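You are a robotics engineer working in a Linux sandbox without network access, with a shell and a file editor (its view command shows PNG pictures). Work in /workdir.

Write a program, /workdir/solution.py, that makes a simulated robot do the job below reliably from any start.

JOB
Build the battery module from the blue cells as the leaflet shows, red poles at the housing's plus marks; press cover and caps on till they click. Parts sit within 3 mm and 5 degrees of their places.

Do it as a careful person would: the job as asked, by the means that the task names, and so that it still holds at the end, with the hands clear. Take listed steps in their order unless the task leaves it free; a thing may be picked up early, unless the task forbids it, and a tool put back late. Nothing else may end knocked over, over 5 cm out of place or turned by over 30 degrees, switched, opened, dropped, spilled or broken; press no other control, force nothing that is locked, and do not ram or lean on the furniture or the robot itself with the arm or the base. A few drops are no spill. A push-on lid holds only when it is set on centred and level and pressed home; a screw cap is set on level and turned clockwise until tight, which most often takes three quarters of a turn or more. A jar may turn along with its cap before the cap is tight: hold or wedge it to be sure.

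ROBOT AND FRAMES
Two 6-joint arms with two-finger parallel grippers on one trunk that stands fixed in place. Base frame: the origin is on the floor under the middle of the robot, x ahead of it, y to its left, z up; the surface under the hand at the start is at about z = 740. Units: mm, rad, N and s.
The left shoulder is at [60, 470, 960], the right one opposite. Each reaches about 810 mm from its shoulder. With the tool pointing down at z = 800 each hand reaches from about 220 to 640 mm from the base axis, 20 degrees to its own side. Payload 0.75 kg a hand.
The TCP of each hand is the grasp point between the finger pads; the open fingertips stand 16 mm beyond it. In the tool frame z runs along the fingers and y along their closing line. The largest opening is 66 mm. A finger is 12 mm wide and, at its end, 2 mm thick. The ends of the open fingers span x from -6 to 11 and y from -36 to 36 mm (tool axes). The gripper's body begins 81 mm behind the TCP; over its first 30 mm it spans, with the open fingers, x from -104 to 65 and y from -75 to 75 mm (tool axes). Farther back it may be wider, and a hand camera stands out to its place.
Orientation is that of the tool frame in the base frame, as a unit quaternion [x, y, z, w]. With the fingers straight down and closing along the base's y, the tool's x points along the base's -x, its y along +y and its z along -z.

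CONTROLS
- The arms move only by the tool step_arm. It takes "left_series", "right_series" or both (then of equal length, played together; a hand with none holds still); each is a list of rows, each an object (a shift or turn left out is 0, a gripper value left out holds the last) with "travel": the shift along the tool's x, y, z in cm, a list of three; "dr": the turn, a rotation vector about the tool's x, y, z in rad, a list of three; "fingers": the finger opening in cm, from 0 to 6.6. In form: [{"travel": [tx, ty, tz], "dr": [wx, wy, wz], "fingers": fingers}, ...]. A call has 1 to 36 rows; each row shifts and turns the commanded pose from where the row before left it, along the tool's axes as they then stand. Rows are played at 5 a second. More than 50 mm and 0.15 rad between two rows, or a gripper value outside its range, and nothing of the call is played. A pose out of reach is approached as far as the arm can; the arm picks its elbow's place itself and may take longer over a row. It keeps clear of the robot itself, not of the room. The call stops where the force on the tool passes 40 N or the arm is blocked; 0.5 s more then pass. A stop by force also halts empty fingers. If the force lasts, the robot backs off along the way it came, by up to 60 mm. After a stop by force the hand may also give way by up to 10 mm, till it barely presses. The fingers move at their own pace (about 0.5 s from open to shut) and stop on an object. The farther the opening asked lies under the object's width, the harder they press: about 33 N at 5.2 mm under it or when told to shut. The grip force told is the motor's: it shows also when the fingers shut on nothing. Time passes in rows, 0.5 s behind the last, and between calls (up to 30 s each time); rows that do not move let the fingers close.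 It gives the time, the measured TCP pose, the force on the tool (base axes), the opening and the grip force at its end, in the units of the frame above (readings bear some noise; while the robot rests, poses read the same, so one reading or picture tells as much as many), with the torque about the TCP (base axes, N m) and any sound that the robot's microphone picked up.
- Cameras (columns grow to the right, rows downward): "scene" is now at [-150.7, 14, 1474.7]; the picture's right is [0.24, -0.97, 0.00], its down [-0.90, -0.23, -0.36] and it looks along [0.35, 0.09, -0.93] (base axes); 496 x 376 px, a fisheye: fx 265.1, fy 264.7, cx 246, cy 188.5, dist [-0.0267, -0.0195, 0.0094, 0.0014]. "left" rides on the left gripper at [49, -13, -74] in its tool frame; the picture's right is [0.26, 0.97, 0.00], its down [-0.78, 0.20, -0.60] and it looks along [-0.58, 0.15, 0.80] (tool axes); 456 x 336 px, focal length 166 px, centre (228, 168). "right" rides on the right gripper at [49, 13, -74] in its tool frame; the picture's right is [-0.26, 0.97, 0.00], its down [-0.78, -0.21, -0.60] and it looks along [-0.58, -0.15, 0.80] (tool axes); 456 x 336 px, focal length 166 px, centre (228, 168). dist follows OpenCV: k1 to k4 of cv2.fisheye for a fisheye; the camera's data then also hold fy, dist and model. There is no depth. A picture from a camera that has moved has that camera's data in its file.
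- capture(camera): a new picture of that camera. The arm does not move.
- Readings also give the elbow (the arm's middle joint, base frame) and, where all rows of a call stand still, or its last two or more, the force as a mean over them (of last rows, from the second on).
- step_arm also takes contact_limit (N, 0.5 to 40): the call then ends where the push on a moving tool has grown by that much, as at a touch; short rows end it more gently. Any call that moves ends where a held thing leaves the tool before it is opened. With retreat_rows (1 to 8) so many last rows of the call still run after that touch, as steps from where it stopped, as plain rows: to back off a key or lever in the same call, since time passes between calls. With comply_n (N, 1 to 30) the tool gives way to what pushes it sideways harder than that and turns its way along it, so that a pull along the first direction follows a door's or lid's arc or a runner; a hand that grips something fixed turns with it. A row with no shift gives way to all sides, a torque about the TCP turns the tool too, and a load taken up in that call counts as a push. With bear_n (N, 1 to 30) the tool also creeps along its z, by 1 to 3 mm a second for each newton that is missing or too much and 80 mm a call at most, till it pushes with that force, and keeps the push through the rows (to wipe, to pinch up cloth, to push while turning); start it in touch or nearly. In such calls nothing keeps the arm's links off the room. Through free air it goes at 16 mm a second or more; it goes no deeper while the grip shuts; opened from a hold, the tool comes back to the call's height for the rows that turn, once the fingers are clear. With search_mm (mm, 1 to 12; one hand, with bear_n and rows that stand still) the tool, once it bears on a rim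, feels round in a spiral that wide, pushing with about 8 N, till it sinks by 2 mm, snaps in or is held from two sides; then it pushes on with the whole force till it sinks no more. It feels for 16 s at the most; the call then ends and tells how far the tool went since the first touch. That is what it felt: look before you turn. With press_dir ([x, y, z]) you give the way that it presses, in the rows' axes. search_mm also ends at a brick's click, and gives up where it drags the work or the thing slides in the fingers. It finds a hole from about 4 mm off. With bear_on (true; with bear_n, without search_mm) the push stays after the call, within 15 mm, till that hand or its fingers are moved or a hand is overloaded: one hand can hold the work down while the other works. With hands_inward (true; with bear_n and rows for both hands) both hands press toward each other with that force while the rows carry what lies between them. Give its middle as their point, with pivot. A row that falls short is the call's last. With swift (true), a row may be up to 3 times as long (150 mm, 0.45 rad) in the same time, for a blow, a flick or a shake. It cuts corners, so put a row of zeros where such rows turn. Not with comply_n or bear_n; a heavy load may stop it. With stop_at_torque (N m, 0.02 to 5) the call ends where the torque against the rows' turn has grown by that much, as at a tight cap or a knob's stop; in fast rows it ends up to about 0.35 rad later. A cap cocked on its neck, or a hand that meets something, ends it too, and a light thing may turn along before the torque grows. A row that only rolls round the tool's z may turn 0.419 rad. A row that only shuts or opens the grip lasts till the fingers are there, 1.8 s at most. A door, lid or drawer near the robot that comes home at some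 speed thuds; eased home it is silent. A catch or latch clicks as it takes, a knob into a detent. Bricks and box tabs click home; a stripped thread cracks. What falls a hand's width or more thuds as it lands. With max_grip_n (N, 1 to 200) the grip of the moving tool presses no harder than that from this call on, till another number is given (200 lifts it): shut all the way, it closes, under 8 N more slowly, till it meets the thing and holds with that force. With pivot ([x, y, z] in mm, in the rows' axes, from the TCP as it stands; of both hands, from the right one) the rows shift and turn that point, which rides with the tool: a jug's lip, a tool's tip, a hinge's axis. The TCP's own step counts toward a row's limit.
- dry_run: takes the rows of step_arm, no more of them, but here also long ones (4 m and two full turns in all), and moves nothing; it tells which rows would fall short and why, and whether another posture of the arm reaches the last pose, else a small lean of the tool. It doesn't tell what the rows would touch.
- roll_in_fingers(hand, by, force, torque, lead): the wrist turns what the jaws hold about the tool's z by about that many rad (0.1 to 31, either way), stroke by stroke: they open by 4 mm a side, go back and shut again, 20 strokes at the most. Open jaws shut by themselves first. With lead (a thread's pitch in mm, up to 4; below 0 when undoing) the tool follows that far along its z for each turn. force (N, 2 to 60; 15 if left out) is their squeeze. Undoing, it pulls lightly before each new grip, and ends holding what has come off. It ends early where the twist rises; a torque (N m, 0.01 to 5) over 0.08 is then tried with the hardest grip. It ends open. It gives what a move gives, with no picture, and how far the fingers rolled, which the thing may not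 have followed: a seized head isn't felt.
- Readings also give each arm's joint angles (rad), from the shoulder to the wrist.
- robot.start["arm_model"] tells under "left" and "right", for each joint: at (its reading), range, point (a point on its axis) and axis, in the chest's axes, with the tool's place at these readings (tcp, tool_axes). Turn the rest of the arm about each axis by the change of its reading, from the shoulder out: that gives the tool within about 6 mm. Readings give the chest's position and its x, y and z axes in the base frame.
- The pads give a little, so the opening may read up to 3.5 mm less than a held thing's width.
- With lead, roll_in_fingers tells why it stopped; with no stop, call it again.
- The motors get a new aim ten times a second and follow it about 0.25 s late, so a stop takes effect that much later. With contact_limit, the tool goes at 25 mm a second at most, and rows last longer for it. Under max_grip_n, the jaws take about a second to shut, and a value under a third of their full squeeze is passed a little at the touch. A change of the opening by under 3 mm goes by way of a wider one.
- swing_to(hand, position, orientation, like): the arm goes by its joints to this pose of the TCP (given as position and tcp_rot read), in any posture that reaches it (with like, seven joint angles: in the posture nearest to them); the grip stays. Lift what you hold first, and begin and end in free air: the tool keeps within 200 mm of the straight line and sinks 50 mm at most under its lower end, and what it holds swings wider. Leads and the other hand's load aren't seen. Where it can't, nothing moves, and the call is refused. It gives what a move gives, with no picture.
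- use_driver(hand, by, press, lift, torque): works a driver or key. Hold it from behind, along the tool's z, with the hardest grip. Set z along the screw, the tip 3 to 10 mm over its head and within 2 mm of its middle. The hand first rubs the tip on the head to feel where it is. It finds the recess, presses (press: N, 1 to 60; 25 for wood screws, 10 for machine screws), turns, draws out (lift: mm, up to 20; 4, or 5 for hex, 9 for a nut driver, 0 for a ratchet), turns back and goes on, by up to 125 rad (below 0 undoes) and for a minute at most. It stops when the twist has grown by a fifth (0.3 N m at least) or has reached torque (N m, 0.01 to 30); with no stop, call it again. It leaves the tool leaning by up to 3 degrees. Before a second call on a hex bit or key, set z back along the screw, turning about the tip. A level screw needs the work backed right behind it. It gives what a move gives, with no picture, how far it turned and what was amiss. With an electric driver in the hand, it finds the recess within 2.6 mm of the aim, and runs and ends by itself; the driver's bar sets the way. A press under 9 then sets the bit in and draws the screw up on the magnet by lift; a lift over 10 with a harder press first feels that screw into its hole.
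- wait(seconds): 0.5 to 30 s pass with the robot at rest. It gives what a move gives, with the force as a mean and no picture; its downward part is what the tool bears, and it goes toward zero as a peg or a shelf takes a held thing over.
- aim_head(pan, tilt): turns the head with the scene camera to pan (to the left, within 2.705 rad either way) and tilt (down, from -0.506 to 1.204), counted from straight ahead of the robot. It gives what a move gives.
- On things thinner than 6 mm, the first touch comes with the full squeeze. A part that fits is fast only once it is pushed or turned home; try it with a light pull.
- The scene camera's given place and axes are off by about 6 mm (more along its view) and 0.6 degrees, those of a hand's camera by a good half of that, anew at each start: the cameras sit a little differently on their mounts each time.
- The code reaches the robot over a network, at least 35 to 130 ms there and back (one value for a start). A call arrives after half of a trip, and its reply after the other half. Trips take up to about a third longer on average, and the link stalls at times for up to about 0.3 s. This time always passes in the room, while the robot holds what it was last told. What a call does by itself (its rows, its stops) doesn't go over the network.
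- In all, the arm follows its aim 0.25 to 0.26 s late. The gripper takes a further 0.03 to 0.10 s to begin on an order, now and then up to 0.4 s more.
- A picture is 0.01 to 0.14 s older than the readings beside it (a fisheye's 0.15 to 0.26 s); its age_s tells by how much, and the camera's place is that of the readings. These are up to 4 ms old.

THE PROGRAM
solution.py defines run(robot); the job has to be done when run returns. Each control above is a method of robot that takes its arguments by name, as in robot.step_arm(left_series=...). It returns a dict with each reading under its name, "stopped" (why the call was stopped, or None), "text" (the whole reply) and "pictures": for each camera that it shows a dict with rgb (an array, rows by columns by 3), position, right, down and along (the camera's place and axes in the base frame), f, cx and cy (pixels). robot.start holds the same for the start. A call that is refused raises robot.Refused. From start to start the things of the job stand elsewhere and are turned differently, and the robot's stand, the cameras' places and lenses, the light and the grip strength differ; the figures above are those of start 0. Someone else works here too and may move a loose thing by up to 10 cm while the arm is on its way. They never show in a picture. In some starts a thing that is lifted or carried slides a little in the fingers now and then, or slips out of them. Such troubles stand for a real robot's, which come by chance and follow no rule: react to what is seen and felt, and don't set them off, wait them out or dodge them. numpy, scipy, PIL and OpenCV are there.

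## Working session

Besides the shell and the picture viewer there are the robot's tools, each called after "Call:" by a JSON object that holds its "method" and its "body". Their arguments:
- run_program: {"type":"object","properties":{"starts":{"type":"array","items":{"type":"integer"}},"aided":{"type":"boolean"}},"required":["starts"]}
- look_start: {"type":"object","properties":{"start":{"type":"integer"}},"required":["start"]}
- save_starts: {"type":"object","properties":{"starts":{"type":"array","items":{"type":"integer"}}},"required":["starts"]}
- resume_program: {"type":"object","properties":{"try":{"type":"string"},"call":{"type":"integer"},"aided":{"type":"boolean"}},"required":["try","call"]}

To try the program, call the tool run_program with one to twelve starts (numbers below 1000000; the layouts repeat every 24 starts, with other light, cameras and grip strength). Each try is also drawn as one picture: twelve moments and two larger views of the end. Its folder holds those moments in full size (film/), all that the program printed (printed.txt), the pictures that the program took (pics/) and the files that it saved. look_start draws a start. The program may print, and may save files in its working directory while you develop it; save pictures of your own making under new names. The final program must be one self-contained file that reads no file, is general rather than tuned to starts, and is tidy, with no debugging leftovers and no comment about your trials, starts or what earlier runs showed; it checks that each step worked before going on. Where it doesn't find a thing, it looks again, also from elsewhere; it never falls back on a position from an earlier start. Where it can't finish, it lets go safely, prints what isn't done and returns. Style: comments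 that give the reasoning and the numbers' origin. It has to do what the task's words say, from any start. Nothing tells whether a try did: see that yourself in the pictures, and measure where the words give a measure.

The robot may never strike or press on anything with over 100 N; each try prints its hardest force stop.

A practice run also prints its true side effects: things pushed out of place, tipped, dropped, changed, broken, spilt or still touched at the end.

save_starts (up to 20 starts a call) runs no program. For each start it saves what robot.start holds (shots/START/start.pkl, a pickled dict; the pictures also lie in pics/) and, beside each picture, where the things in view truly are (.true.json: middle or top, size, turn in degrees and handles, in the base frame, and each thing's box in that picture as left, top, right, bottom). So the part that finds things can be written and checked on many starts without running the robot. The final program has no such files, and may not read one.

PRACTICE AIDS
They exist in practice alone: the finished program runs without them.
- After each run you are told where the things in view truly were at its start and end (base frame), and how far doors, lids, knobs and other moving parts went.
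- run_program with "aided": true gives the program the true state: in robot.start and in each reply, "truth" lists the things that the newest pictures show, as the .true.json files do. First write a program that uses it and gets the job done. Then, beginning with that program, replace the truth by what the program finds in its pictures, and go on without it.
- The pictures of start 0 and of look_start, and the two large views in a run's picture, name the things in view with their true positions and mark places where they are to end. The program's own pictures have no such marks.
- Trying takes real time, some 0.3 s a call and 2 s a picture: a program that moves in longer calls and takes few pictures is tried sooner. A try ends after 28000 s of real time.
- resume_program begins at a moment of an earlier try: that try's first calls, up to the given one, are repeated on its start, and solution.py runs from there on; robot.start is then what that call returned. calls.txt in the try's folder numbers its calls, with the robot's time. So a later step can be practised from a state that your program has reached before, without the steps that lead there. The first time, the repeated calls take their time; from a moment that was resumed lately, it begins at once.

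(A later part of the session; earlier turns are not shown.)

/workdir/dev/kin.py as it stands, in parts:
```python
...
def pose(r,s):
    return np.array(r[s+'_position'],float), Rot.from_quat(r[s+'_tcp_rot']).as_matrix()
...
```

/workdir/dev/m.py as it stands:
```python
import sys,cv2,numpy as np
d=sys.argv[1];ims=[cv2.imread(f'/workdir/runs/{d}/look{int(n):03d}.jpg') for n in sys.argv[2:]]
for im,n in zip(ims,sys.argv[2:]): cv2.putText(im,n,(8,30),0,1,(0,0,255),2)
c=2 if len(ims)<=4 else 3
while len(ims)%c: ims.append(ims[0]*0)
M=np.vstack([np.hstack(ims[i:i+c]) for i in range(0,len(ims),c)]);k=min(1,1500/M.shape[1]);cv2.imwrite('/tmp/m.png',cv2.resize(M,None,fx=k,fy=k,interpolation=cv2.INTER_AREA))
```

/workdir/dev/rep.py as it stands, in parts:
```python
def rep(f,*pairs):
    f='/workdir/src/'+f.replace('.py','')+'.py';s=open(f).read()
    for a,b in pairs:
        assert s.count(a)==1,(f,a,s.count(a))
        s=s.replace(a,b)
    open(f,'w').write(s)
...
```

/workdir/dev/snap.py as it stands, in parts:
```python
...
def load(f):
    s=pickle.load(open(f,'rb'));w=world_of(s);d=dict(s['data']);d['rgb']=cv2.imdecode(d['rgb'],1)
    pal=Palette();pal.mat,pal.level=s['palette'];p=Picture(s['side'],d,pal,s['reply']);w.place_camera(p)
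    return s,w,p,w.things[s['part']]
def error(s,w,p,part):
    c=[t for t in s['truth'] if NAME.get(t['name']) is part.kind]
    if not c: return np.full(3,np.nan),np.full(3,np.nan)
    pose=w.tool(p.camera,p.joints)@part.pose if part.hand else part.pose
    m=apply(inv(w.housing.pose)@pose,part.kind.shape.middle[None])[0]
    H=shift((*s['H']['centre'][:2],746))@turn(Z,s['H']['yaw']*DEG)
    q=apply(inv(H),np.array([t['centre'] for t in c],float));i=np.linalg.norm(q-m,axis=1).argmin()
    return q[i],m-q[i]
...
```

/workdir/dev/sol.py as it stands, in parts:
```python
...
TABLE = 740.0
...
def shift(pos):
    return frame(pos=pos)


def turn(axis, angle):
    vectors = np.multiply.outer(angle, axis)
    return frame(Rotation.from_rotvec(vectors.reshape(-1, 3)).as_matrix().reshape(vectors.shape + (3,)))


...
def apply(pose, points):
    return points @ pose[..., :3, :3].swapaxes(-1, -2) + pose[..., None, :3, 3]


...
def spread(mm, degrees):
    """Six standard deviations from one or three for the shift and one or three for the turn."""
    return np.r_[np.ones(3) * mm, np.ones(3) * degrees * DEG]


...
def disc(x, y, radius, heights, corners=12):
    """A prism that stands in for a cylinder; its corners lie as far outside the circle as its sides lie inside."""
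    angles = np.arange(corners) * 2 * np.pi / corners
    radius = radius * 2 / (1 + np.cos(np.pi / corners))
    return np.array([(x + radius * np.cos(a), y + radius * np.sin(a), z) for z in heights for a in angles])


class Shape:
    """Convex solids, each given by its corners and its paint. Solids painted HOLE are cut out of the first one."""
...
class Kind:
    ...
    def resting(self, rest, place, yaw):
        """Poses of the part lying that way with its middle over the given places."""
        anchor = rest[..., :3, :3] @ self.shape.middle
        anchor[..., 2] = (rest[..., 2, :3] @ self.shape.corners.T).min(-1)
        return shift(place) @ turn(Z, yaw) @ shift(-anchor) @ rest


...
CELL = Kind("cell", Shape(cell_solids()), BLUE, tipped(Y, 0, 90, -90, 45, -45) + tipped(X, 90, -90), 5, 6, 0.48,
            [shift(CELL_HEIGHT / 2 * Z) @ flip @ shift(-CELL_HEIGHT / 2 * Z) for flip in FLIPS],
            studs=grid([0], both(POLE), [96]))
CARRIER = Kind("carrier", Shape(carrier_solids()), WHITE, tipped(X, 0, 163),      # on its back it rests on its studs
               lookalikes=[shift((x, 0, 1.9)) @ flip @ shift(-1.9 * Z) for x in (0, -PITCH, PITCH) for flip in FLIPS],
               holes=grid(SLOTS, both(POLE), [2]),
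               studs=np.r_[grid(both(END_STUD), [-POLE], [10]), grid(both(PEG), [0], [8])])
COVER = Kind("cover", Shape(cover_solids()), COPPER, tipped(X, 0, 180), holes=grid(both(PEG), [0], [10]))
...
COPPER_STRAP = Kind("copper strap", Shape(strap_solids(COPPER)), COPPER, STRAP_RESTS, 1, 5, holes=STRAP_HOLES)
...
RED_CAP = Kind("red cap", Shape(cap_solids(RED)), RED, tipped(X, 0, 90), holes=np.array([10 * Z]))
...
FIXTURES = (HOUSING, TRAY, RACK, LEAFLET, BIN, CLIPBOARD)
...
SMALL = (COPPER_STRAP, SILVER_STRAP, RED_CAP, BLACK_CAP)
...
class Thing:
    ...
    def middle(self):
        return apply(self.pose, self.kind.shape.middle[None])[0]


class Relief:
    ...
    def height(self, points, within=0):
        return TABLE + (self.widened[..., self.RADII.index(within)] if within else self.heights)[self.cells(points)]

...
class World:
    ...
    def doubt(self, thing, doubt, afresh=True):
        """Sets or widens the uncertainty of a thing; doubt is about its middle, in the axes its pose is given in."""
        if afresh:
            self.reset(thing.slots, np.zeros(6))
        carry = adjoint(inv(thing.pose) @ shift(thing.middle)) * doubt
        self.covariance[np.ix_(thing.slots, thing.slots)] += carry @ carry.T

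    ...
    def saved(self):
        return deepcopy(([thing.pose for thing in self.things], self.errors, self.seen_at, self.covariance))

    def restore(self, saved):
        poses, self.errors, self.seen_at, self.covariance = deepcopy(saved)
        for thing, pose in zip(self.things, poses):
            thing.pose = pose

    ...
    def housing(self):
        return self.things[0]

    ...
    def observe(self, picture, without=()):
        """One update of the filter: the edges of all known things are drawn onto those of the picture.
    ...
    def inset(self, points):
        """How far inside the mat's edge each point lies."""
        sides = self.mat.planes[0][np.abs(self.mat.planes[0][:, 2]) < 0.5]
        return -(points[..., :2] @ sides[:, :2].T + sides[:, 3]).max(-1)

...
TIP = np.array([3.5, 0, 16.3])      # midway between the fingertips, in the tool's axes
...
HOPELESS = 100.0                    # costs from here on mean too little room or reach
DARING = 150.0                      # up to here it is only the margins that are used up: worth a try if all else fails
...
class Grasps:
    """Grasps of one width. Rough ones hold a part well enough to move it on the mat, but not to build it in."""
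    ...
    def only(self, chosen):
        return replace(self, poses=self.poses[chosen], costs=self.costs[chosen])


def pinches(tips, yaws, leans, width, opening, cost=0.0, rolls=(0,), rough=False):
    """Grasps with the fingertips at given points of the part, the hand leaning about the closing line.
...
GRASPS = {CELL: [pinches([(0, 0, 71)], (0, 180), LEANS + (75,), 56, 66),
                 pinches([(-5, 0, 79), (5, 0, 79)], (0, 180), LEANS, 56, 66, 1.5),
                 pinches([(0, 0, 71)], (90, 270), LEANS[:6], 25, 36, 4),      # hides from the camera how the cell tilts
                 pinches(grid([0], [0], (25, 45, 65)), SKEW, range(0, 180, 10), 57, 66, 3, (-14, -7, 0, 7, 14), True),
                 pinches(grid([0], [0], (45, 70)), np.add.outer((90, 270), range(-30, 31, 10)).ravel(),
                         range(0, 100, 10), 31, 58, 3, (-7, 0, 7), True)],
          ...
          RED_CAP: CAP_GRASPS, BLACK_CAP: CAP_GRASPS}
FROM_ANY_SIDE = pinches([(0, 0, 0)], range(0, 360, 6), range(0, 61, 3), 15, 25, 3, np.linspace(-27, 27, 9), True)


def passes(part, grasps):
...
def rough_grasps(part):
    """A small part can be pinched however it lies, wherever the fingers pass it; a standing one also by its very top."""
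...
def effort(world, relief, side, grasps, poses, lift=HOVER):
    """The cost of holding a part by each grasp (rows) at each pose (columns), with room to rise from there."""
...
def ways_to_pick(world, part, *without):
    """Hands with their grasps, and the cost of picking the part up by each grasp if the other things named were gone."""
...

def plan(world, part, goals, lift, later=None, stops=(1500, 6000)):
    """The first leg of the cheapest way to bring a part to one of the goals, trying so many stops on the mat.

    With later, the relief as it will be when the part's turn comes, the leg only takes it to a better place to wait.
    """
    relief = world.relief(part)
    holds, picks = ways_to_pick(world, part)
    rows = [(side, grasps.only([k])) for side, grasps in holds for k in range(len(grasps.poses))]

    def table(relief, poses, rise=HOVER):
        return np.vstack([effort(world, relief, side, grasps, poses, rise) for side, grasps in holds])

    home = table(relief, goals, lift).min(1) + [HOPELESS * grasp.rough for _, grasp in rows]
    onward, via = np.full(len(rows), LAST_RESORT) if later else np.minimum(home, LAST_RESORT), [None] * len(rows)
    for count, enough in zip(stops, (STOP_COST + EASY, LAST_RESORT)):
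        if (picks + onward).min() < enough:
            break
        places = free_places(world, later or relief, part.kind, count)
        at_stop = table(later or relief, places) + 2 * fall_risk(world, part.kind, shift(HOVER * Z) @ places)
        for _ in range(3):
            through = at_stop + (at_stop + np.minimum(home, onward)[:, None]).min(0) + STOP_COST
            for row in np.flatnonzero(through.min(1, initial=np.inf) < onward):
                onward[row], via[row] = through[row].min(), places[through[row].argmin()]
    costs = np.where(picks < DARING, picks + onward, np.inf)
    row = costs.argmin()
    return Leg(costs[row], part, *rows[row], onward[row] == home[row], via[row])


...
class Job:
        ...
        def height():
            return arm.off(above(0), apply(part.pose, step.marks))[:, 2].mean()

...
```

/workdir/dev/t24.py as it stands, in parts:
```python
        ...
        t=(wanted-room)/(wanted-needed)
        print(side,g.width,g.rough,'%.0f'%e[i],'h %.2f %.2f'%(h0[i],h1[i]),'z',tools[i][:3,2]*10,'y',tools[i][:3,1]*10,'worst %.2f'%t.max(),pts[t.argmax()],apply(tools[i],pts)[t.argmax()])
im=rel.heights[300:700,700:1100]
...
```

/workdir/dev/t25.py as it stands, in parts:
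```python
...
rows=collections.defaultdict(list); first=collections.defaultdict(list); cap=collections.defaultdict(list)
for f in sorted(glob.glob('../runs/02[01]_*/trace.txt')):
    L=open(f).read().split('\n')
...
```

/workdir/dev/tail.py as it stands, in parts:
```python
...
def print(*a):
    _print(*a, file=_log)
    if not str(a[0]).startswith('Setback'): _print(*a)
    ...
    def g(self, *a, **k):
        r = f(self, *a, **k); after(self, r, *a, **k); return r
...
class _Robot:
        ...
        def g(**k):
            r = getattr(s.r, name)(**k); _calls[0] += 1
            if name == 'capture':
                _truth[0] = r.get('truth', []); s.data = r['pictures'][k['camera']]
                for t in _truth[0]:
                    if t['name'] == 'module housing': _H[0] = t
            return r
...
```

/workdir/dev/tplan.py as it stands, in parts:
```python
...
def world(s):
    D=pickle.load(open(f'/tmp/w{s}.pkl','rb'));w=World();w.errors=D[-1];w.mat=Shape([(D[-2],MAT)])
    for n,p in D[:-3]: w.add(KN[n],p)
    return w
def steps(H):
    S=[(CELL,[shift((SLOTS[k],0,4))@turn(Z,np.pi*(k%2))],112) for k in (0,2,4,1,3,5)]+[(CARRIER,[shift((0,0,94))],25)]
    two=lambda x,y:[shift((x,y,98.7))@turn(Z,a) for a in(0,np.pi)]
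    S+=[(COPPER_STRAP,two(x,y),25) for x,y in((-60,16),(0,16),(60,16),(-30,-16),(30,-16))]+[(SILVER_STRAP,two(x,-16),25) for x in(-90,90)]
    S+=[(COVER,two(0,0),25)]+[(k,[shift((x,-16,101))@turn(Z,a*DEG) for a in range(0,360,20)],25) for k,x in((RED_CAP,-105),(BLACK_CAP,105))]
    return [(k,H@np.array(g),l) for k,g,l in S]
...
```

```bash
cd /workdir; cat src/b_shapes.py | sed -n 120,239p; python3 dev/m.py 021_start194 36 39 43 45; grep -A60 "look#35 " runs/021_start194/trace.txt | cut -c1-150 | grep -E "miss|look|down"
```

```text
    for sign in both(1):
        solids += [(grid(both(118.5), (sign * 30, sign * 32.2), (0, 49)), BLACK),
                   (grid((sign * 90, sign * 118.5), both(29.9), (0, 94)), GREY),
                   (grid((sign * 118, sign * 132), both(24.6), (0, 16.5)), YELLOW)]
        solids += [(grid((sign * 94, sign * 118), (y * 33, y * 46.3), (0, 17)), YELLOW) for y in both(1)]
    solids += [(grid((x - 0.55, x + 0.55), both(31), (0, 48.8)), BLACK) for x in SLOTS[1:] - PITCH / 2]
    solids += [(disc(x, 30, 12.3, (-32.3, -31))[:, [0, 2, 1]], GREY if slot % 2 else RED)
               for slot, x in enumerate(SLOTS)]
    return solids


def carrier_solids():
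    solids = [(grid(both(118.8), both(29.2), (0, 3.8)), WHITE)]
    solids += [(disc(x, y, 6.7, (-0.01, 3.81)), HOLE) for x in SLOTS for y in both(POLE)]
    for sign, mark in ((-1, RED), (1, BLACK)):
        solids += [(disc(sign * END_STUD, 14, 10.6, (3.5, 3.9)), mark),
                   (disc(sign * END_STUD, -POLE, 6.8, (3.5, 4.6)), GREY),
                   (disc(sign * END_STUD, -POLE, 2.4, (4, 18), 8), GREY),
                   (disc(sign * PEG, 0, 2.2, (3.5, 9), 8), WHITE)]
    return solids


def strap_solids(paint):
    return [(grid(both(22.4), both(6.4), (0, 2)), paint), (grid(both(4.3), both(6.4), (1.9, 10.2)), paint),
            *[(disc(x, 0, 3.3, (-0.01, 2.01)), HOLE) for x in both(PITCH / 2)]]


def cover_solids():
    solids = [(grid(both(83.1), both(29.1), (13.5, 16)), COPPER)]
    for sign in both(1):
        warning = [(sign * x, sign * y, z) for x, y in ((22.7, -18), (57.3, -18), (40, 13.2)) for z in (15, 16.1)]
        solids += [(grid(both(83.1), (sign * 26.6, sign * 29.1), (0, 13.6)), COPPER), (np.array(warning), YELLOW)]
    return solids


def cap_solids(paint):
    return [(disc(0, 0, 7.75, (0, 19.6), 16), paint)]


def tray_solids():
    solids = [(grid(both(114.4), both(114.4), (0, 6)), GREY)]
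    for x, y, sign in grid((-85, 0, 85), both(70), both(1)):
        solids += [(grid((x + sign * 14, x + sign * 17), (y - 33, y + 33), (5, 25.7)), GREY),
                   (grid((x - 17, x + 17), (y + sign * 30, y + sign * 33), (5, 25.7)), GREY)]
    return solids


def rack_solids():
    return [(grid(both(90), (36.5, 40.4), (0, 3.5)), GREY),
            *[(grid((x - 4.8, x + 4.8), both(40), (0, 11.5)), GREY) for x in both(90)]]


def leaflet_solids():
    return [(np.array([(x, y, z) for x in both(210) for y, z in ((-94, 0), (54, 266), (96, 0))], float), PRINT)]


def bin_solids():
    profile = ((65, -98, 0), (75, -117, 45), (75, -117, 68), (75, -65, 125), (75, 117, 125), (68, 113, 0))
    return [(np.array([(sign * x, y, z) for x, y, z in profile for sign in both(1)], float), PRINT)]


def finger_solids(sign):
    """One finger as its camera sees it, in the tool's axes with the jaws shut; the second solid is a generous mask."""
    blade = [(8.5, 0.1, 16.3), (8.5, 0.6, 16.3), (-1.5, 0.1, 16.3), (-1.5, 0.6, 16.3), (-27.5, 7.2, -56),
             (20, 7.2, -56), (17.7, 22.5, -31), (-19, 22.5, -31), (20, 22.5, -56), (-27, 22.5, -56)]
    root = [(x, y, z) for x in (-27, 22) for y, z in ((10, -28), (30, -31), (50, -44), (70, -62), (5, -66))]
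    return [(np.array(corners, float) * (1, sign, 1), FINGER) for corners in (blade, root)]


FINGERS = [Shape(finger_solids(sign)) for sign in both(1)]


@dataclass(eq=False)
class Kind:
    name: str
    shape: Shape
    paint: int                                      # what it mostly looks like
    rests: list = field(default_factory=lambda: [np.eye(4)])       # the ways it can lie, the usual ones first
    usual: int = 1                                  # how many of these are usual
    count: int = 1
    mass: float = 0.0                               # kg, where the arm notices it
    lookalikes: list = ()                           # changes of pose that only small details give away; first, none
    holes: np.ndarray = None                        # where studs pass through it
    studs: np.ndarray = None

    def resting(self, rest, place, yaw):
        """Poses of the part lying that way with its middle over the given places."""
        anchor = rest[..., :3, :3] @ self.shape.middle
        anchor[..., 2] = (rest[..., 2, :3] @ self.shape.corners.T).min(-1)
        return shift(place) @ turn(Z, yaw) @ shift(-anchor) @ rest


def tipped(axis, *degrees):
    return [turn(axis, angle * DEG) for angle in degrees]


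FLIPS = tipped(X, 0, 180) + tipped(Y, 180) + tipped(Z, 180)
HOUSING = Kind("housing", Shape(housing_solids()), BLACK)
TRAY = Kind("tray", Shape(tray_solids()), GREY)
RACK = Kind("rack", Shape(rack_solids()), GREY)
LEAFLET = Kind("leaflet", Shape(leaflet_solids()), PRINT)
BIN = Kind("bin", Shape(bin_solids()), PRINT)
CLIPBOARD = Kind("clipboard", Shape([(grid(both(114), both(160), (0, 5)), PRINT)]), PRINT)
CELL = Kind("cell", Shape(cell_solids()), BLUE, tipped(Y, 0, 90, -90, 45, -45) + tipped(X, 90, -90), 5, 6, 0.48,
            [shift(CELL_HEIGHT / 2 * Z) @ flip @ shift(-CELL_HEIGHT / 2 * Z) for flip in FLIPS],
            studs=grid([0], both(POLE), [96]))
CARRIER = Kind("carrier", Shape(carrier_solids()), WHITE, tipped(X, 0, 163),      # on its back it rests on its studs
               lookalikes=[shift((x, 0, 1.9)) @ flip @ shift(-1.9 * Z) for x in (0, -PITCH, PITCH) for flip in FLIPS],
               holes=grid(SLOTS, both(POLE), [2]),
               studs=np.r_[grid(both(END_STUD), [-POLE], [10]), grid(both(PEG), [0], [8])])
COVER = Kind("cover", Shape(cover_solids()), COPPER, tipped(X, 0, 180), holes=grid(both(PEG), [0], [10]))
STRAP_HOLES = grid(both(PITCH / 2), [0], [1])
STRAP_RESTS = tipped(X, 0, 90) + tipped(Y, 156)     # on its back a strap rests on the hump and one end
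COPPER_STRAP = Kind("copper strap", Shape(strap_solids(COPPER)), COPPER, STRAP_RESTS, 1, 5, holes=STRAP_HOLES)
SILVER_STRAP = Kind("silver strap", Shape(strap_solids(GREY)), GREY, STRAP_RESTS, 1, 2, holes=STRAP_HOLES)
RED_CAP = Kind("red cap", Shape(cap_solids(RED)), RED, tipped(X, 0, 90), holes=np.array([10 * Z]))
BLACK_CAP = Kind("black cap", Shape(cap_solids(BLACK)), BLACK, tipped(X, 0, 90), holes=np.array([10 * Z]))
FIXTURES = (HOUSING, TRAY, RACK, LEAFLET, BIN, CLIPBOARD)
PARTS = (CELL, CARRIER, COVER, COPPER_STRAP, RED_CAP, SILVER_STRAP, BLACK_CAP)
SMALL = (COPPER_STRAP, SILVER_STRAP, RED_CAP, BLACK_CAP)
    look#35 cell held=True ok=True pres 1.35 agree 0.75 d [-0.4  0.2 -0.4] [ 0.1  0.7 -0.2] true [-45.  -2. 164.] yaw 0 tilt 1 err [0.3 0.9 1. ]
      miss [ 0.5 -0.9  0.3] q [-1.3 -5.2  9.7  2.6 -8.3 -5.7] way [-0.7  1.   1.   1.  -1.  -1. ] fr [0.99] at [0.686, 0.777, 1.018, 0.611, 0.969, -1.
    look#36 cell held=True ok=True pres 1.18 agree 0.78 d [-1.   0.2 -0.6] [ 0.2  1.1 -1.2] true [-44.   1. 115.] yaw 1 tilt 1 err [-0.8 -0.1 -0.4]
      miss [ 0. -0.  9.] q [ -2.3 -16.5   5.6   9.1   2.1   8.2] way [-0.9  1.   1.   1.  -1.  -1. ] fr [0.99] at [0.677, 0.794, 1.061, 0.677, 0.929, 
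   down [0. 0. 9.]
    look#37 cell held=True ok=True pres 1.01 agree 0.78 d [-0.6  0.   0.1] [ 0.   0.4 -0.4] true [-44.   0.  96.] yaw 1 tilt 1 err [-0.9  0.  -0.2]
      miss [ 0.5 -0.5  2. ] q [-1.8 -4.5  3.5  4.2 -1.6  1.7] way [-0.1 -1.  -1.  -1.   1.   1. ] fr [0.99] at [0.675, 0.768, 1.04, 0.661, 0.963, -1.2
    look#38 cell held=True ok=True pres 1.18 agree 0.79 d [ 0.  -0.1 -0. ] [-0.   0.  -0.2] true [-44.   0. 118.] yaw 1 tilt 1 err [-1.1  0.1 -1.2]
      miss [1.  1.4 8.8] q [-1.6 -8.8 -8.   7.   7.5 13.9] way [ 0.4  1.   1.   1.  -1.  -1. ] fr [0.99] at [0.674, 0.803, 1.047, 0.688, 0.939, -1.288
   down [0.9 1.4 8.8]
    look#39 cell held=True ok=True pres 1.05 agree 0.79 d [-1.9 -0.4  0.1] [-0.3  1.2 -0.3] true [-45.   0.  97.] yaw 2 tilt 0 err [-1.1  0.9 -0.5]
      miss [-0.6  0.1  1.7] q [ 1.2 -4.5  2.5 -1.8 -0.8 -1.1] way [-0.1 -1.  -1.  -1.   1.   1. ] fr [0.99] at [0.675, 0.778, 1.026, 0.667, 0.972, -1.
    look#40 cell held=True ok=True pres 1.18 agree 0.81 d [-0.6 -0.   0.1] [ 0.   0.3 -0.1] true [-45.   0. 116.] yaw 2 tilt 1 err [-0.6  0.4 -0.3]
      miss [ 1.5  0.3 12.5] q [ -3.8 -19.1   1.5  11.8   2.6  13.9] way [-0.9  1.   1.   1.  -1.  -1. ] fr [0.98] at [0.668, 0.799, 1.056, 0.731, 0.93
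   down [ 1.4  2.9 12.5]
    look#41 cell held=True ok=True pres 1.06 agree 0.76 d [-0.8  0.   0.1] [-0.   0.5 -0. ] true [-47.   1. 100.] yaw 2 tilt 1 err [-1.3  0.3 -0. ]
      miss [ 1.  -0.1  1.6] q [-0.9 -2.  -0.7 -0.4 -2.1 -3. ] way [-0.1 -1.  -1.  -1.   1.   1. ] fr [0.98] at [0.667, 0.78, 1.037, 0.714, 0.956, -1.2
    look#42 cell held=True ok=True pres 1.18 agree 0.73 d [ 0.6 -0.   0.3] [ 0.  -0.7 -0.2] true [-47.   3. 117.] yaw 2 tilt 1 err [-1.2 -0.2 -0.5]
      miss [1.1 2.6 9. ] q [ -0.5 -11.9   1.2  17.6  -6.6   9.5] way [-0.9  1.   1.   1.  -1.  -1. ] fr [0.97] at [0.665, 0.798, 1.072, 0.74, 0.925, -
   down [1.2 0.1 9. ]
    look#43 cell held=True ok=True pres 1.02 agree 0.75 d [-1.5 -0.1 -0.2] [-0.1  1.3 -0.1] true [-45.   1.  98.] yaw 3 tilt 0 err [-1.   0.2 -0.9]
      miss [1.2 0.2 0.9] q [ 0.2  1.  -5.9 -5.9  0.1  5.1] way [-0.1 -1.  -1.  -1.   1.   1. ] fr [0.97] at [0.665, 0.778, 1.045, 0.714, 0.956, -1.3] 
    look#44 cell held=True ok=True pres 1.17 agree 0.73 d [-0.2 -0.1  0. ] [-0.1  0.  -0.2] true [-45.   2. 116.] yaw 2 tilt 1 err [-0.6  0.6 -1.1]
      miss [ 2.1  0.4 11.2] q [ -5.6 -11.7  -8.1  13.   11.2   4.7] way [-0.9  1.   1.   1.  -1.  -1. ] fr [0.97] at [0.656, 0.803, 1.065, 0.77, 0.941
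   down [ 2.1  0.4 11.2]
    look#45 cell held=True ok=True pres 1.04 agree 0.77 d [-1.3  0.   0.3] [ 0.   0.7 -0. ] true [-45.   1. 100.] yaw 3 tilt 0 err [-0.7  0.8 -0.6]
      miss [1.6 1.8 0.6] q [  0.2   7.4 -14.    1.5   2.1   4.1] way [-0.1 -1.  -1.  -1.   1.   1. ] fr [0.97] at [0.656, 0.792, 1.033, 0.754, 0.969, 
      miss [-0.6  1.  -1.2] q [  0.7   3.8   4.6  10.   -2.7 -15.6] way [-1. -1.  1.  1. -1. -1.] fr [0.97] at [-0.108, 0.033, 2.423, 0.944, 0.981, -2
    look#46 cell held=True ok=True pres 1.80 agree 0.79 d [ 0.2 -0.3  0.1] [-0.3 -0.3  0.1] true [ 313. -154.   88.] yaw -4 tilt 1 err [-1.6  0.4  0.3
      miss [-0.1  1.9  1.8] q [ 4.5 -6.2  3.1  7.8  1.1  6.6] way [ 1.  1.  1.  1. -1. -1.] fr [0.97] at [-0.101, 0.178, 2.452, 1.049, 0.878, -2.478] 
      miss [ 0.3  0.2 -0.4] q [ 0.7 -0.1  2.3  4.6 -4.8  3.3] way [-0.5 -1.  -1.  -1.   1.   1. ] fr [0.97] at [-0.099, 0.023, 2.428, 0.939, 0.97, -2.
    look#47 cell held=False ok=True pres 1.72 agree 0.79 d [-2.2  1.4 -0.3] [0.7 1.6 2.6] true [ 313. -156.   45.] yaw -5 tilt 0 err [-0.9  0.5 -0.4]
      miss [ 0.5  0.6 -0.2] q [ 1.8  2.8 -2.1  1.  -0.5  0.6] way [ 1.  1.  1. -1. -1.  1.] fr [0.97] at [0.047, -0.047, 2.386, 0.66, 0.846, 1.223] ai
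    look#48 cell held=False ok=True pres 1.49 agree 0.78/0.79 d [-0.1 -0.2 -0. ] [-0.1  0.1  0.9] true [ 313. -156.   45.] yaw -5 tilt 0 err [-0.8  0.
      miss [ 1.4  0.5 -1.8] q [-0.7 11.  -4.1  9.4 -1.9 -9.4] way [-0.7  1.   1.   1.  -1.  -1. ] fr [0.97] at [0.045, 0.103, 2.429, 0.784, 0.705, 1.0
```

View /tmp/m.png

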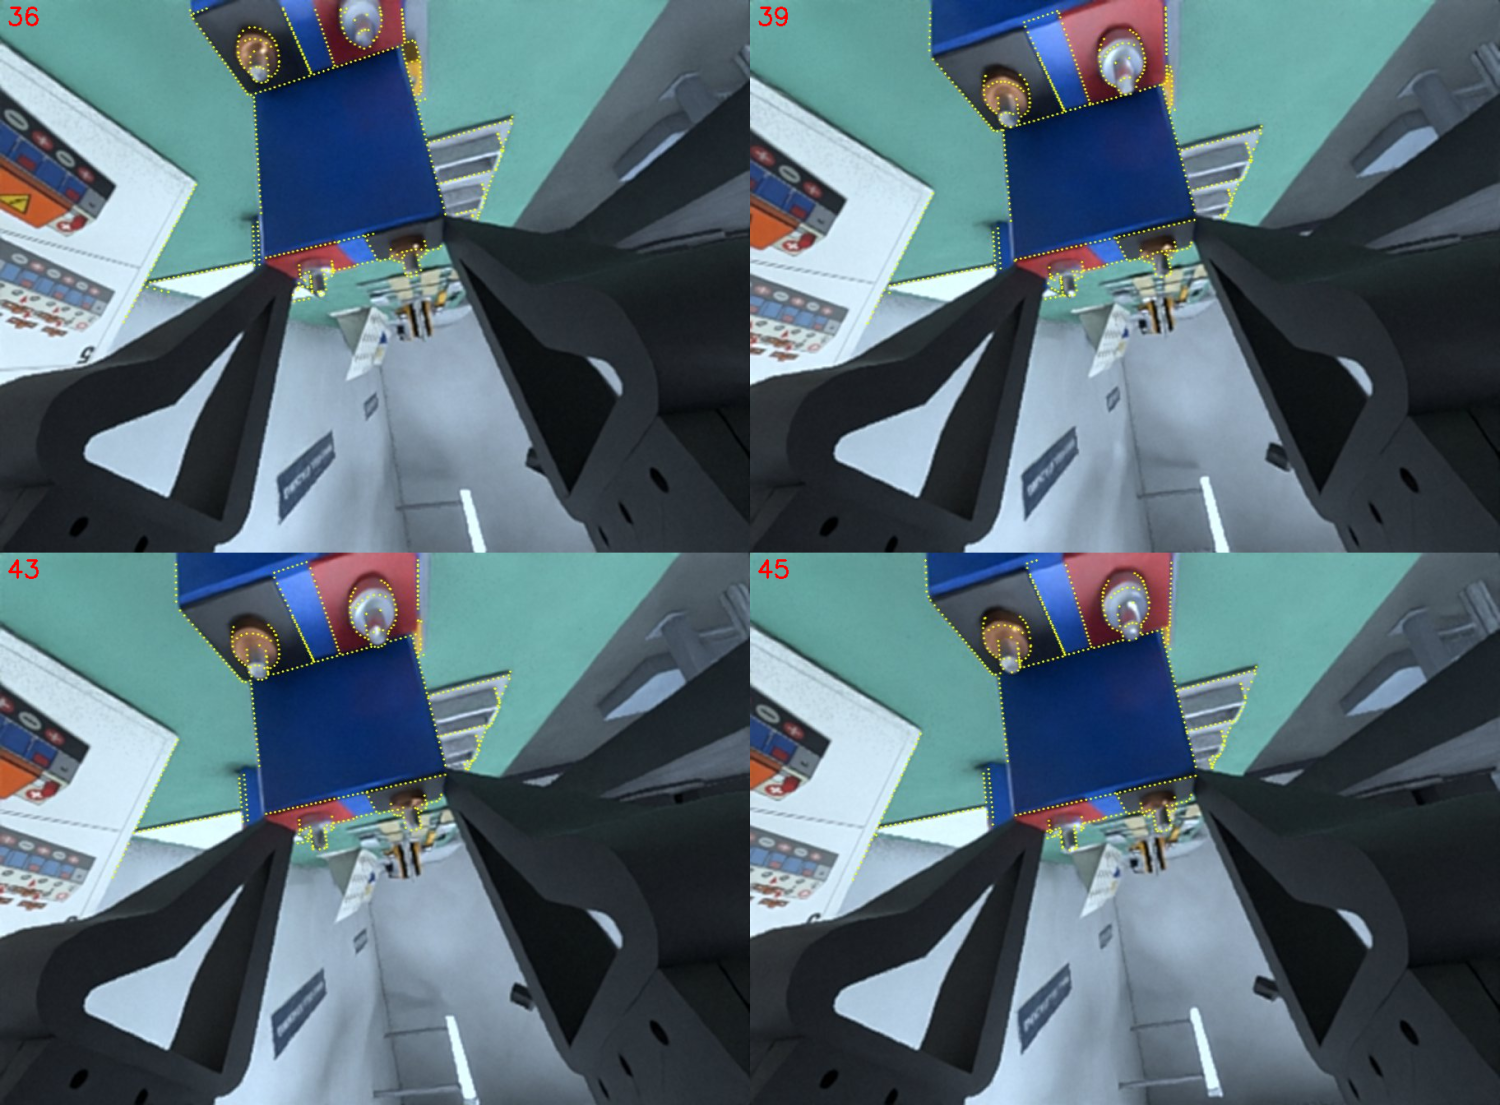

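```bash
cd /workdir; sed -n 1,118p src/b_shapes.py; cat dev/tplan.py | head -30; cat dev/rep.py
```

```text
# --------------------------------------------------------------------------------------------------------------- shapes

UNKNOWN, MAT, BLUE, RED, BLACK, GREY, WHITE, COPPER, YELLOW, PRINT, FINGER, HOLE = range(12)
OUTLOOKS = unit(np.array([way for way in grid(*[np.arange(-5, 6, 2)] * 3) if abs(way).max() == 5]))


def disc(x, y, radius, heights, corners=12):
    """A prism that stands in for a cylinder; its corners lie as far outside the circle as its sides lie inside."""
    angles = np.arange(corners) * 2 * np.pi / corners
    radius = radius * 2 / (1 + np.cos(np.pi / corners))
    return np.array([(x + radius * np.cos(a), y + radius * np.sin(a), z) for z in heights for a in angles])


class Shape:
    """Convex solids, each given by its corners and its paint. Solids painted HOLE are cut out of the first one."""

    def __init__(self, solids):
        self.solids = [corners for corners, _ in solids]
        self.paints = np.array([paint for _, paint in solids])
        edges, planes, triangles = [], [], []
        for corners, paint in solids:
            hull = ConvexHull(corners)
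            normals = hull.equations[:, :3]
            for face, (triangle, neighbours) in enumerate(zip(hull.simplices, hull.neighbors)):
                triangles.append((corners[triangle], normals[face], paint))
                edges += [corners[np.delete(triangle, k)] for k, other in enumerate(neighbours)
                          if other > face and normals[face] @ normals[other] < 0.9995]
            planes.append(hull.equations[np.unique(hull.equations.round(4), axis=0, return_index=True)[1]])
        self.edges = np.array(edges)
        self.planes = np.array([np.resize(p, (max(map(len, planes)), 4)) for p in planes], np.float32)
        self.centres = np.array([(c.min(0) + c.max(0)) / 2 for c in self.solids])
        self.radii = np.array([np.linalg.norm(c - m, axis=1).max() for c, m in zip(self.solids, self.centres)])
        self.corners = np.vstack(self.solids)
        self.middle = (self.corners.min(0) + self.corners.max(0)) / 2
        self.radius = np.linalg.norm(self.corners - self.middle, axis=1).max()
        self.strew_spots(*map(np.array, zip(*triangles)))

    def strew_spots(self, triangles, normals, paints, count=500):
        """Spots spread evenly over the surface, and from which of the OUTLOOKS the shape itself leaves each in view."""
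        sides = triangles[:, 1:] - triangles[:, :1]
        areas = np.linalg.norm(np.cross(sides[:, 0], sides[:, 1]), axis=1) / 2
        index = np.arange(count)
        face = np.searchsorted(np.cumsum(areas), (index + 0.5) / count * areas.sum())
        weights = np.outer(index, (0.7549, 0.5698)) % 1        # a low-discrepancy sequence leaves no clumps
        weights = np.where(weights.sum(1, keepdims=True) > 1, 1 - weights, weights)
        spots = triangles[face, 0] + np.einsum("nk,nkc->nc", weights, sides[face])
        in_view = np.array([abs(self.cast(eye, unit(spots - eye))[0] - np.linalg.norm(spots - eye, axis=1)) < 0.05
                            for eye in self.middle + 6 * self.radius * OUTLOOKS])
        outer = in_view.any(0) & (paints[face] != HOLE)
        self.spots, self.normals, self.spot_paints = spots[outer], normals[face[outer]], paints[face[outer]]
        self.in_view, self.spot_area = in_view[:, outer], areas.sum() / count

    def cast(self, eye, rays):
        """Distance, paint and normal where each unit ray from the eye meets the shape."""
        depth, paint, normal = np.full(len(rays), np.inf), np.zeros(len(rays), int), np.zeros((len(rays), 3))
        towards = self.centres - eye
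        along = rays @ towards.T
        ray, solid = np.nonzero((along ** 2 > (towards ** 2).sum(1) - self.radii ** 2) & (along > -self.radii))
        planes, each = self.planes[solid], np.arange(len(ray))
        slope = (planes[..., :3] @ rays[ray, :, None].astype(np.float32))[..., 0]
        slope[np.abs(slope) < 1e-9] = 1e-9
        meet = -(self.planes @ np.append(eye, 1).astype(np.float32))[solid] / slope
        way_in, way_out = np.where(slope < 0, meet, -np.inf).argmax(1), np.where(slope > 0, meet, np.inf).argmin(1)
        enter, leave, facing = meet[each, way_in], meet[each, way_out], planes[each, way_in, :3]
        hit = (enter < leave) & (enter > 0)
        bore = hit & (self.paints[solid] == HOLE)
        if bore.any():
            through = np.full(len(rays), -1)
            through[ray[bore]] = each[bore]
            hole = through[ray]
            cut = (solid == 0) & (hole >= 0) & (enter >= enter[hole]) & (enter < leave[hole])
            enter[cut], facing[cut] = leave[hole[cut]], -planes[hole[cut], way_out[hole[cut]], :3]
            hit &= (enter < leave) & ~bore
        order = each[hit][np.argsort(-enter[hit])]      # the nearest solid is written last
        depth[ray[order]], paint[ray[order]], normal[ray[order]] = enter[order], self.paints[solid[order]], facing[order]
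        return depth, paint, normal


def cast(scene, rays):
    """Like Shape.cast, for a list of (shape, pose seen from the camera)."""
    depth, paint, normal = np.full(len(rays), np.inf), np.zeros(len(rays), int), np.zeros((len(rays), 3))
    for shape, pose in scene:
        middle = pose[:3, :3] @ shape.middle + pose[:3, 3]
        clear = middle @ middle - shape.radius ** 2
        near = np.flatnonzero(rays @ middle > (np.sqrt(clear) if clear > 0 else -np.inf))
        if len(near):
            distance, colour, facing = shape.cast(inv(pose)[:3, 3], rays[near] @ pose[:3, :3])
            front = distance < depth[near]
            near = near[front]
            depth[near], paint[near], normal[near] = distance[front], colour[front], facing[front] @ pose[:3, :3].T
    return depth, paint, normal


# All sizes below were measured on close-up pictures. A part's origin is the middle of its underside; built in, its x
# runs along the row of cells from the plus end to the minus end, and its -y faces the marks on the housing's front.

PITCH = 30.0
SLOTS = (np.arange(6) - 2.5) * PITCH
POLE = 16.0             # the two rows of studs lie this far from the middle line
END_STUD = 105.0
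PEG = 75.0              # the cover clicks onto two pegs of the carrier
FLOOR = 4.0             # of the housing
CELL_HEIGHT = 90.0


def cell_solids():
    solids = [(grid(both(12.45), both(28), (0, 89.7)), BLUE),
              (grid(both(8.4), (-28.1, -27), (67.5, 85.6)), RED),
              (grid((12, 12.55), both(22.2), (34, 64.7)), GREY)]
    for sign, pad, collar in ((-1, RED, GREY), (1, BLACK, COPPER)):
        solids += [(grid(both(12.1), (sign * 4.2, sign * 27.9), (89.5, 90.2)), pad),
                   (disc(0, sign * POLE, 5.6, (90, 94.7)), collar), (disc(0, sign * POLE, 2.4, (94, 101), 8), GREY)]
    return solids


def housing_solids():
from tsurvey import *
KN={k.name:k for k in FIXTURES+PARTS}
def world(s):
    D=pickle.load(open(f'/tmp/w{s}.pkl','rb'));w=World();w.errors=D[-1];w.mat=Shape([(D[-2],MAT)])
    for n,p in D[:-3]: w.add(KN[n],p)
    return w
def steps(H):
    S=[(CELL,[shift((SLOTS[k],0,4))@turn(Z,np.pi*(k%2))],112) for k in (0,2,4,1,3,5)]+[(CARRIER,[shift((0,0,94))],25)]
    two=lambda x,y:[shift((x,y,98.7))@turn(Z,a) for a in(0,np.pi)]
    S+=[(COPPER_STRAP,two(x,y),25) for x,y in((-60,16),(0,16),(60,16),(-30,-16),(30,-16))]+[(SILVER_STRAP,two(x,-16),25) for x in(-90,90)]
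    S+=[(COVER,two(0,0),25)]+[(k,[shift((x,-16,101))@turn(Z,a*DEG) for a in range(0,360,20)],25) for k,x in((RED_CAP,-105),(BLACK_CAP,105))]
    return [(k,H@np.array(g),l) for k,g,l in S]
def tag(l):
    g=l.grasp.poses[0]
    return l.side[0]+('%d'%round(np.degrees(np.arccos(np.clip(-g[2,2],-1,1)))) if l.home else '' if l.stop is not None else '?')+('~' if l.grasp.rough else "x" if abs(g[0,1])>.9 and 'cap' not in l.part.kind.name else '')
if __name__=='__main__':
  for s in eval(sys.argv[1]):
    w=world(s);H=w.all_of(HOUSING)[0].pose;t0=time.time();o=[];S=steps(H)
    module=[Thing(k,g[0],None) for k,g,l in S]
    for part in sorted([t for t in w.things if t.kind in PARTS and t.kind is not CELL],key=lambda t:t.kind in SMALL):
        later=Relief([t for t in w.things if t is not part and t.kind is not CELL and (t.kind is not CARRIER)]+module)
        c=min(effort(w,later,side,g,part.pose[None]).min() for side in SIDES for g in GRASPS[part.kind] if not g.rough)
        if c>=6:
            k,goals,lift=[x for x in S if x[0] is part.kind][0]
            l=plan(w,part,goals,lift,Relief([t for t in w.things if t is not part]+module))
            o.append(f'[{k.name[:3]}{part.middle[:2].round().astype(int)} {c:.0f} {tag(l)}:{l.cost:.0f}'+('!!]' if l.cost>=HOPELESS else ']'))
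            if l.cost<DARING and l.stop is not None: part.pose=l.stop
    for kind,goals,lift in S:
        parts=[t for t in w.all_of(kind) if not t.built_in];txt=''
        if not parts: o.append('none');continue
def rep(f,*pairs):
    f='/workdir/src/'+f.replace('.py','')+'.py';s=open(f).read()
    for a,b in pairs:
        assert s.count(a)==1,(f,a,s.count(a))
        s=s.replace(a,b)
    open(f,'w').write(s)
def cut(f,a,b,new):
    f='/workdir/src/'+f.replace('.py','')+'.py';s=open(f).read()
    assert s.count(a)==1,(a,s.count(a));i=s.index(a);j=s.index(b,i) if b else len(s)
    open(f,'w').write(s[:i]+new+s[j:])
```

```bash
cd /workdir/dev; cat > /tmp/e.py <<'EOF'
from rep import *
rep('e_plans',
("""np.linspace(-27, 27, 9), True)
""","""np.linspace(-27, 27, 9), True)
FINGERS_SHUT = pinches([(0, 0, 0)], range(0, 360, 10), range(0, 61, 6), 0, 0, rolls=range(-24, 25, 8))
"""),
('''def plan(world, part, goals,''','''def plan_push(world, part, count=8000):
    """The best of many random pushes with the shut fingertips, for a part that no grasp gets at.

    Returns the cost of the push and of picking the part up afterwards, the hand, and the tool's first and last pose.
    """
    rng, shape, relief = world.rng, part.kind.shape, world.relief(part)
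    spots, inward = apply(part.pose, shape.spots), -shape.normals @ part.pose[:3, :3].T
    bottom = spots[:, 2].min()
    chosen = rng.choice(np.flatnonzero((np.abs(inward[:, 2]) < 0.75) & (spots[:, 2] < bottom + 20)), count)
    ways = turn(Z, np.arctan2(inward[chosen, 1], inward[chosen, 0]) + rng.uniform(-0.4, 0.4, count))[:, :3, 0]
    tips = spots[chosen] * (1, 1, 0) + (bottom + min(np.ptp(spots[:, 2]) / 4 - 2, 8)) * Z
    tools = shift(tips) @ rng.choice(FINGERS_SHUT.poses, count)
    quarters, poses, blocked = ways * rng.uniform(5, 22, (count, 1)), part.pose[None], False
    for _ in range(4):      # the part swings about the fingertips like a plate whose friction acts at half its radius
        lever = (tips - apply(poses, shape.middle[None])[:, 0]) * (1, 1, 0)
        swing = np.cross(lever, quarters)[:, 2] / ((shape.radius / 2) ** 2 + (lever ** 2).sum(1))
        poses, tips = shift(tips + quarters) @ turn(Z, swing) @ shift(-tips) @ poses, tips + quarters
        swept = apply(poses, shape.spots[::8])
        blocked |= ((relief.height(swept) > bottom + 3) | (world.inset(swept) < 10)).any(1)
    starts, ends = shift(-rng.uniform(10, 30, (count, 1)) * ways) @ tools, shift(4 * quarters) @ tools
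    costs = np.array([effort(world, world.relief(), side, SHUT, starts)[0] + effort(world, relief, side, SHUT, ends)[0]
                      + DARING * blocked for side in SIDES])
    best = np.argsort(costs.min(0))[:80]
    samples = [grasps.only(rng.permutation(len(grasps.poses))[:400])
               for grasps in GRASPS[part.kind] + ([rough_grasps(part)] if part.kind in SMALL else [])]
    costs = costs[:, best] + np.vstack([effort(world, relief, side, grasps, poses[best])
                                        for side in SIDES for grasps in samples]).min(0)
    hand, push = np.unravel_index(costs.argmin(), costs.shape)
    return costs.min(), SIDES[hand], starts[best[push]], ends[best[push]]


def plan(world, part, goals,'''),
("""rolls=range(-24, 25, 8))
""","""rolls=range(-24, 25, 8))
SHUT = Grasps(np.eye(4)[None], np.zeros(1), 0, 0)
"""))
EOF
PYTHONPATH=. python3 /tmp/e.py; cat ../src/*.py > sol.py
cat > t26.py <<'EOF'
from snap import *
import time,sys
s,w,p,part=load('../runs/021_start205/snap036.pkl')
for k in range(4):
    t=time.time();c,side,a,b=plan_push(w,part);print('%.1f'%c,side,apply(a,TIP[None]),apply(b,TIP[None]),a[:3,2]*10,time.time()-t)
EOF
OMP_NUM_THREADS=1 python3 t26.py
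```

```text
118.9 left [[638.5 161.9 747.8]] [[598.3  92.1 747.8]] [ 1.8 -7.4 -6.4] 0.5450983047485352
13.9 left [[633.  171.7 746.1]] [[605.7 105.2 746.1]] [ 1.5 -4.5 -8.8] 0.5053727626800537
8.6 left [[643.7 163.7 746.5]] [[612.9 128.7 746.5]] [ 2.1 -4.7 -8.6] 0.4793226718902588
11.5 left [[643.7 165.1 745.6]] [[599.2 114.5 745.6]] [ 2.  -3.5 -9.1] 0.45262861251831055
```

```bash
cd /workdir/dev; cat > /tmp/e.py <<'EOF'
from rep import *
rep('e_plans',("def plan_push(world, part, count=8000)","def plan_push(world, part, count=20000)"),("np.argsort(costs.min(0))[:80]","np.argsort(costs.min(0))[:400]"))
EOF
PYTHONPATH=. python3 /tmp/e.py; cat ../src/*.py > sol.py
cat > t27.py <<'EOF'
from tplan import *
import collections
for n in eval(sys.argv[1]):
    w=world(n);H=w.housing.pose;S=steps(H);fix=[t for t in w.things if t.kind in FIXTURES];rng=np.random.default_rng(n);out=[]
    for kind,upto in((CELL,5),(CARRIER,6),(COVER,14),(COPPER_STRAP,11),(RED_CAP,15)):
        mod=[Thing(k,g[0],None,built_in=True) for k,g,l in S[:upto]];w.things=fix+mod;rel=w.relief();res=collections.Counter();bad=[]
        while sum(res.values())<14:
            rest=kind.rests[rng.choice([0,1,1,2,2,5,6]) if kind is CELL else rng.integers(len(kind.rests))]
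            pose=kind.resting(rest,np.r_[H[:2,3]+rng.uniform((-120,-260),(220,260)),TABLE],rng.uniform(0,6.3))
            if (rel.height(apply(pose,kind.shape.spots),2)>TABLE).any(): continue
            part=Thing(kind,pose,None);w.things=fix+mod+[part]
            c=ways_to_pick(w,part)[1].min()
            if c<HOPELESS: res['ok']+=1;continue
            p=plan_push(w,part)[0];key=('push' if p<HOPELESS else 'dare' if c<DARING else 'darepush' if p<DARING+10 else 'NONE');res[key]+=1
            if key!='push': bad.append('%s(%d,%d)%d/%d'%(key[0],*(part.middle-H[:3,3])[:2],c,p))
        out.append(f"  {kind.name[:6]} {dict(res)} {' '.join(bad)}")
    print(n,H[:2,3].round(),*out,sep='\n',flush=True)
EOF
cat all.sh; (OMP_NUM_THREADS=1 timeout 500 python3 t27.py "[48,49,50,51,57]" > /tmp/a.txt &  OMP_NUM_THREADS=1 timeout 500 python3 t27.py "[58,59,61,55,56]" > /tmp/b.txt; wait); cat /tmp/a.txt /tmp/b.txt
```

```text
#!/bin/bash
# all.sh script : runs script on both halves of the layouts
cd /workdir; cat src/*.py > dev/sol.py; cd dev; export OMP_NUM_THREADS=1
python3 $1 "range(48,60)" > /tmp/o1 2>&1 & python3 $1 "range(60,72)" > /tmp/o2 2>&1; wait; cat /tmp/o1 /tmp/o2 | cut -c1-${2:-120}
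48
[436. 105.]
  cell {'ok': 14} 
  carrie {'ok': 13, 'push': 1} 
  cover {'ok': 14} 
  copper {'ok': 14} 
  red ca {'ok': 14} 
49
[487.  53.]
  cell {'ok': 14} 
  carrie {'ok': 14} 
  cover {'ok': 14} 
  copper {'ok': 13, 'dare': 1} d(97,-57)145/207
  red ca {'ok': 12, 'NONE': 2} N(80,-9)151/283 N(110,-53)154/183
50
[487. -45.]
  cell {'ok': 12, 'NONE': 1, 'dare': 1} N(204,200)264/180 d(115,27)145/329
  carrie {'ok': 13, 'push': 1} 
  cover {'ok': 13, 'push': 1} 
  copper {'ok': 14} 
  red ca {'dare': 2, 'NONE': 1, 'ok': 11} d(112,63)133/162 N(129,10)189/162 d(70,93)117/165
51
[487. 151.]
  cell {'NONE': 1, 'ok': 11, 'push': 2} N(147,-147)262/263
  carrie {'ok': 10, 'NONE': 2, 'push': 1, 'darepush': 1} N(199,-217)159/265 N(201,-207)300/332 d(156,-72)301/139
  cover {'ok': 12, 'darepush': 1, 'NONE': 1} d(145,-65)171/141 N(206,-224)286/187
  copper {'NONE': 1, 'ok': 13} N(70,-90)153/187
  red ca {'push': 1, 'NONE': 2, 'ok': 11} N(177,-126)290/329 N(179,-200)155/242
57
[487. -51.]
  cell {'ok': 13, 'darepush': 1} d(141,-47)215/138
  carrie {'push': 5, 'ok': 8, 'NONE': 1} N(213,202)293/296
  cover {'ok': 9, 'push': 5} 
  copper {'ok': 14} 
  red ca {'ok': 12, 'NONE': 2} N(79,72)154/165 N(76,15)153/289
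58
[531.   4.]
  cell {'darepush': 1, 'ok': 11, 'push': 1, 'NONE': 1} d(167,-186)284/119 N(171,-26)165/550
  carrie {'NONE': 4, 'ok': 7, 'push': 2, 'darepush': 1} N(174,213)290/293 N(202,184)206/168 N(153,173)290/292 N(146,131)300/291 d(151,91)193/116
  cover {'ok': 10, 'NONE': 2, 'darepush': 2} N(103,55)186/175 d(207,242)285/156 d(128,184)220/115 N(169,-151)292/180
  copper {'ok': 10, 'NONE': 4} N(87,-7)153/469 N(89,10)154/362 N(145,38)288/379 N(92,-41)153/345
  red ca {'NONE': 4, 'ok': 8, 'push': 1, 'dare': 1} N(126,23)155/507 N(70,-23)154/464 N(169,-31)273/448 N(110,6)164/467 d(206,179)110/209
59
[488. -47.]
  cell {'ok': 12, 'darepush': 2} d(183,147)283/159 d(99,65)153/157
  carrie {'ok': 11, 'darepush': 1, 'NONE': 2} d(141,134)159/145 N(183,158)229/171 N(176,182)290/258
  cover {'ok': 10, 'push': 3, 'dare': 1} d(167,121)118/160
  copper {'ok': 14} 
  red ca {'ok': 13, 'dare': 1} d(199,116)107/251
61
[484.   1.]
  cell {'push': 1, 'ok': 12, 'NONE': 1} N(142,46)266/174
  carrie {'ok': 14} 
  cover {'ok': 11, 'push': 2, 'darepush': 1} d(120,23)155/157
  copper {'ok': 9, 'NONE': 2, 'push': 1, 'dare': 2} N(91,2)153/176 d(125,20)124/165 N(95,0)153/217 d(172,-29)122/335
  red ca {'ok': 13, 'NONE': 1} N(79,-27)154/343
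55
[449.   3.]
  cell {'ok': 13, 'push': 1} 
  carrie {'ok': 14} 
  cover {'ok': 13, 'push': 1} 
  copper {'ok': 13, 'dare': 1} d(73,24)120/156
  red ca {'ok': 14} 
56
[484.  45.]
  cell {'NONE': 3, 'ok': 6, 'darepush': 2, 'push': 2, 'dare': 1} N(124,-48)163/245 d(143,-84)154/139 d(107,53)156/145 N(125,4)153/162 N(148,-51)174/303 d(118,-80)145/130
  carrie {'push': 5, 'ok': 9} 
  cover {'ok': 13, 'push': 1} 
  copper {'ok': 13, 'NONE': 1} N(90,-24)153/312
  red ca {'dare': 2, 'ok': 11, 'NONE': 1} d(139,-12)124/159 d(149,-40)129/308 N(89,-11)155/283
```

```bash
cd /workdir/dev; cat > t28.py <<'EOF'
from snap import *
import re,sol
fs=[]
for f in sorted(glob.glob('../runs/02[01]_*/trace.txt')):
    for m in re.finditer(r'look#(\d+) (\w+) cap held=(\w+) ok=True.*tilt ([0-4]) ',open(f).read()): fs.append((f.replace('trace.txt','snap%03d.pkl'%int(m[1])),m[2],m[3]))
import collections
res=collections.defaultdict(list)
for f,col,held in fs[::2]:
    s,w,p,part=load(f);start=w.saved()
    for r,h in((7.75,19.6),(7.6,19.6),(7.75,19.2),(7.75,20)):
        part.kind.shape=Shape([(disc(0,0,r,(0,h),16),part.kind.paint)])
        w.restore(start)
        for k in range(2):
            w.doubt(part,spread(4,1),afresh=False);w.observe(p)
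        q,e=error(s,w,p,part)
        res[col,held,r,h].append(e[2]-(h-20)/2)
for k,v in sorted(res.items()): print(k,len(v),'%.2f %.2f'%(np.nanmedian(v),np.nanstd(v)))
EOF
OMP_NUM_THREADS=1 timeout 550 python3 t28.py
```

```text
('black', 'False', 7.6, 19.6) 25 -0.25 2.11
('black', 'False', 7.75, 19.2) 25 -1.52 2.11
('black', 'False', 7.75, 19.6) 25 -1.87 2.03
('black', 'False', 7.75, 20) 25 -1.95 1.87
('black', 'True', 7.6, 19.6) 28 -0.94 1.38
('black', 'True', 7.75, 19.2) 28 -0.89 1.74
('black', 'True', 7.75, 19.6) 28 -1.68 1.64
('black', 'True', 7.75, 20) 28 -2.48 1.68
('red', 'False', 7.6, 19.6) 27 1.03 2.44
('red', 'False', 7.75, 19.2) 27 -0.18 2.39
('red', 'False', 7.75, 19.6) 27 -0.82 2.28
('red', 'False', 7.75, 20) 27 -0.83 2.32
('red', 'True', 7.6, 19.6) 30 -0.43 1.66
('red', 'True', 7.75, 19.2) 30 -0.87 1.49
('red', 'True', 7.75, 19.6) 30 -1.51 1.51
('red', 'True', 7.75, 20) 30 -2.04 1.77
```

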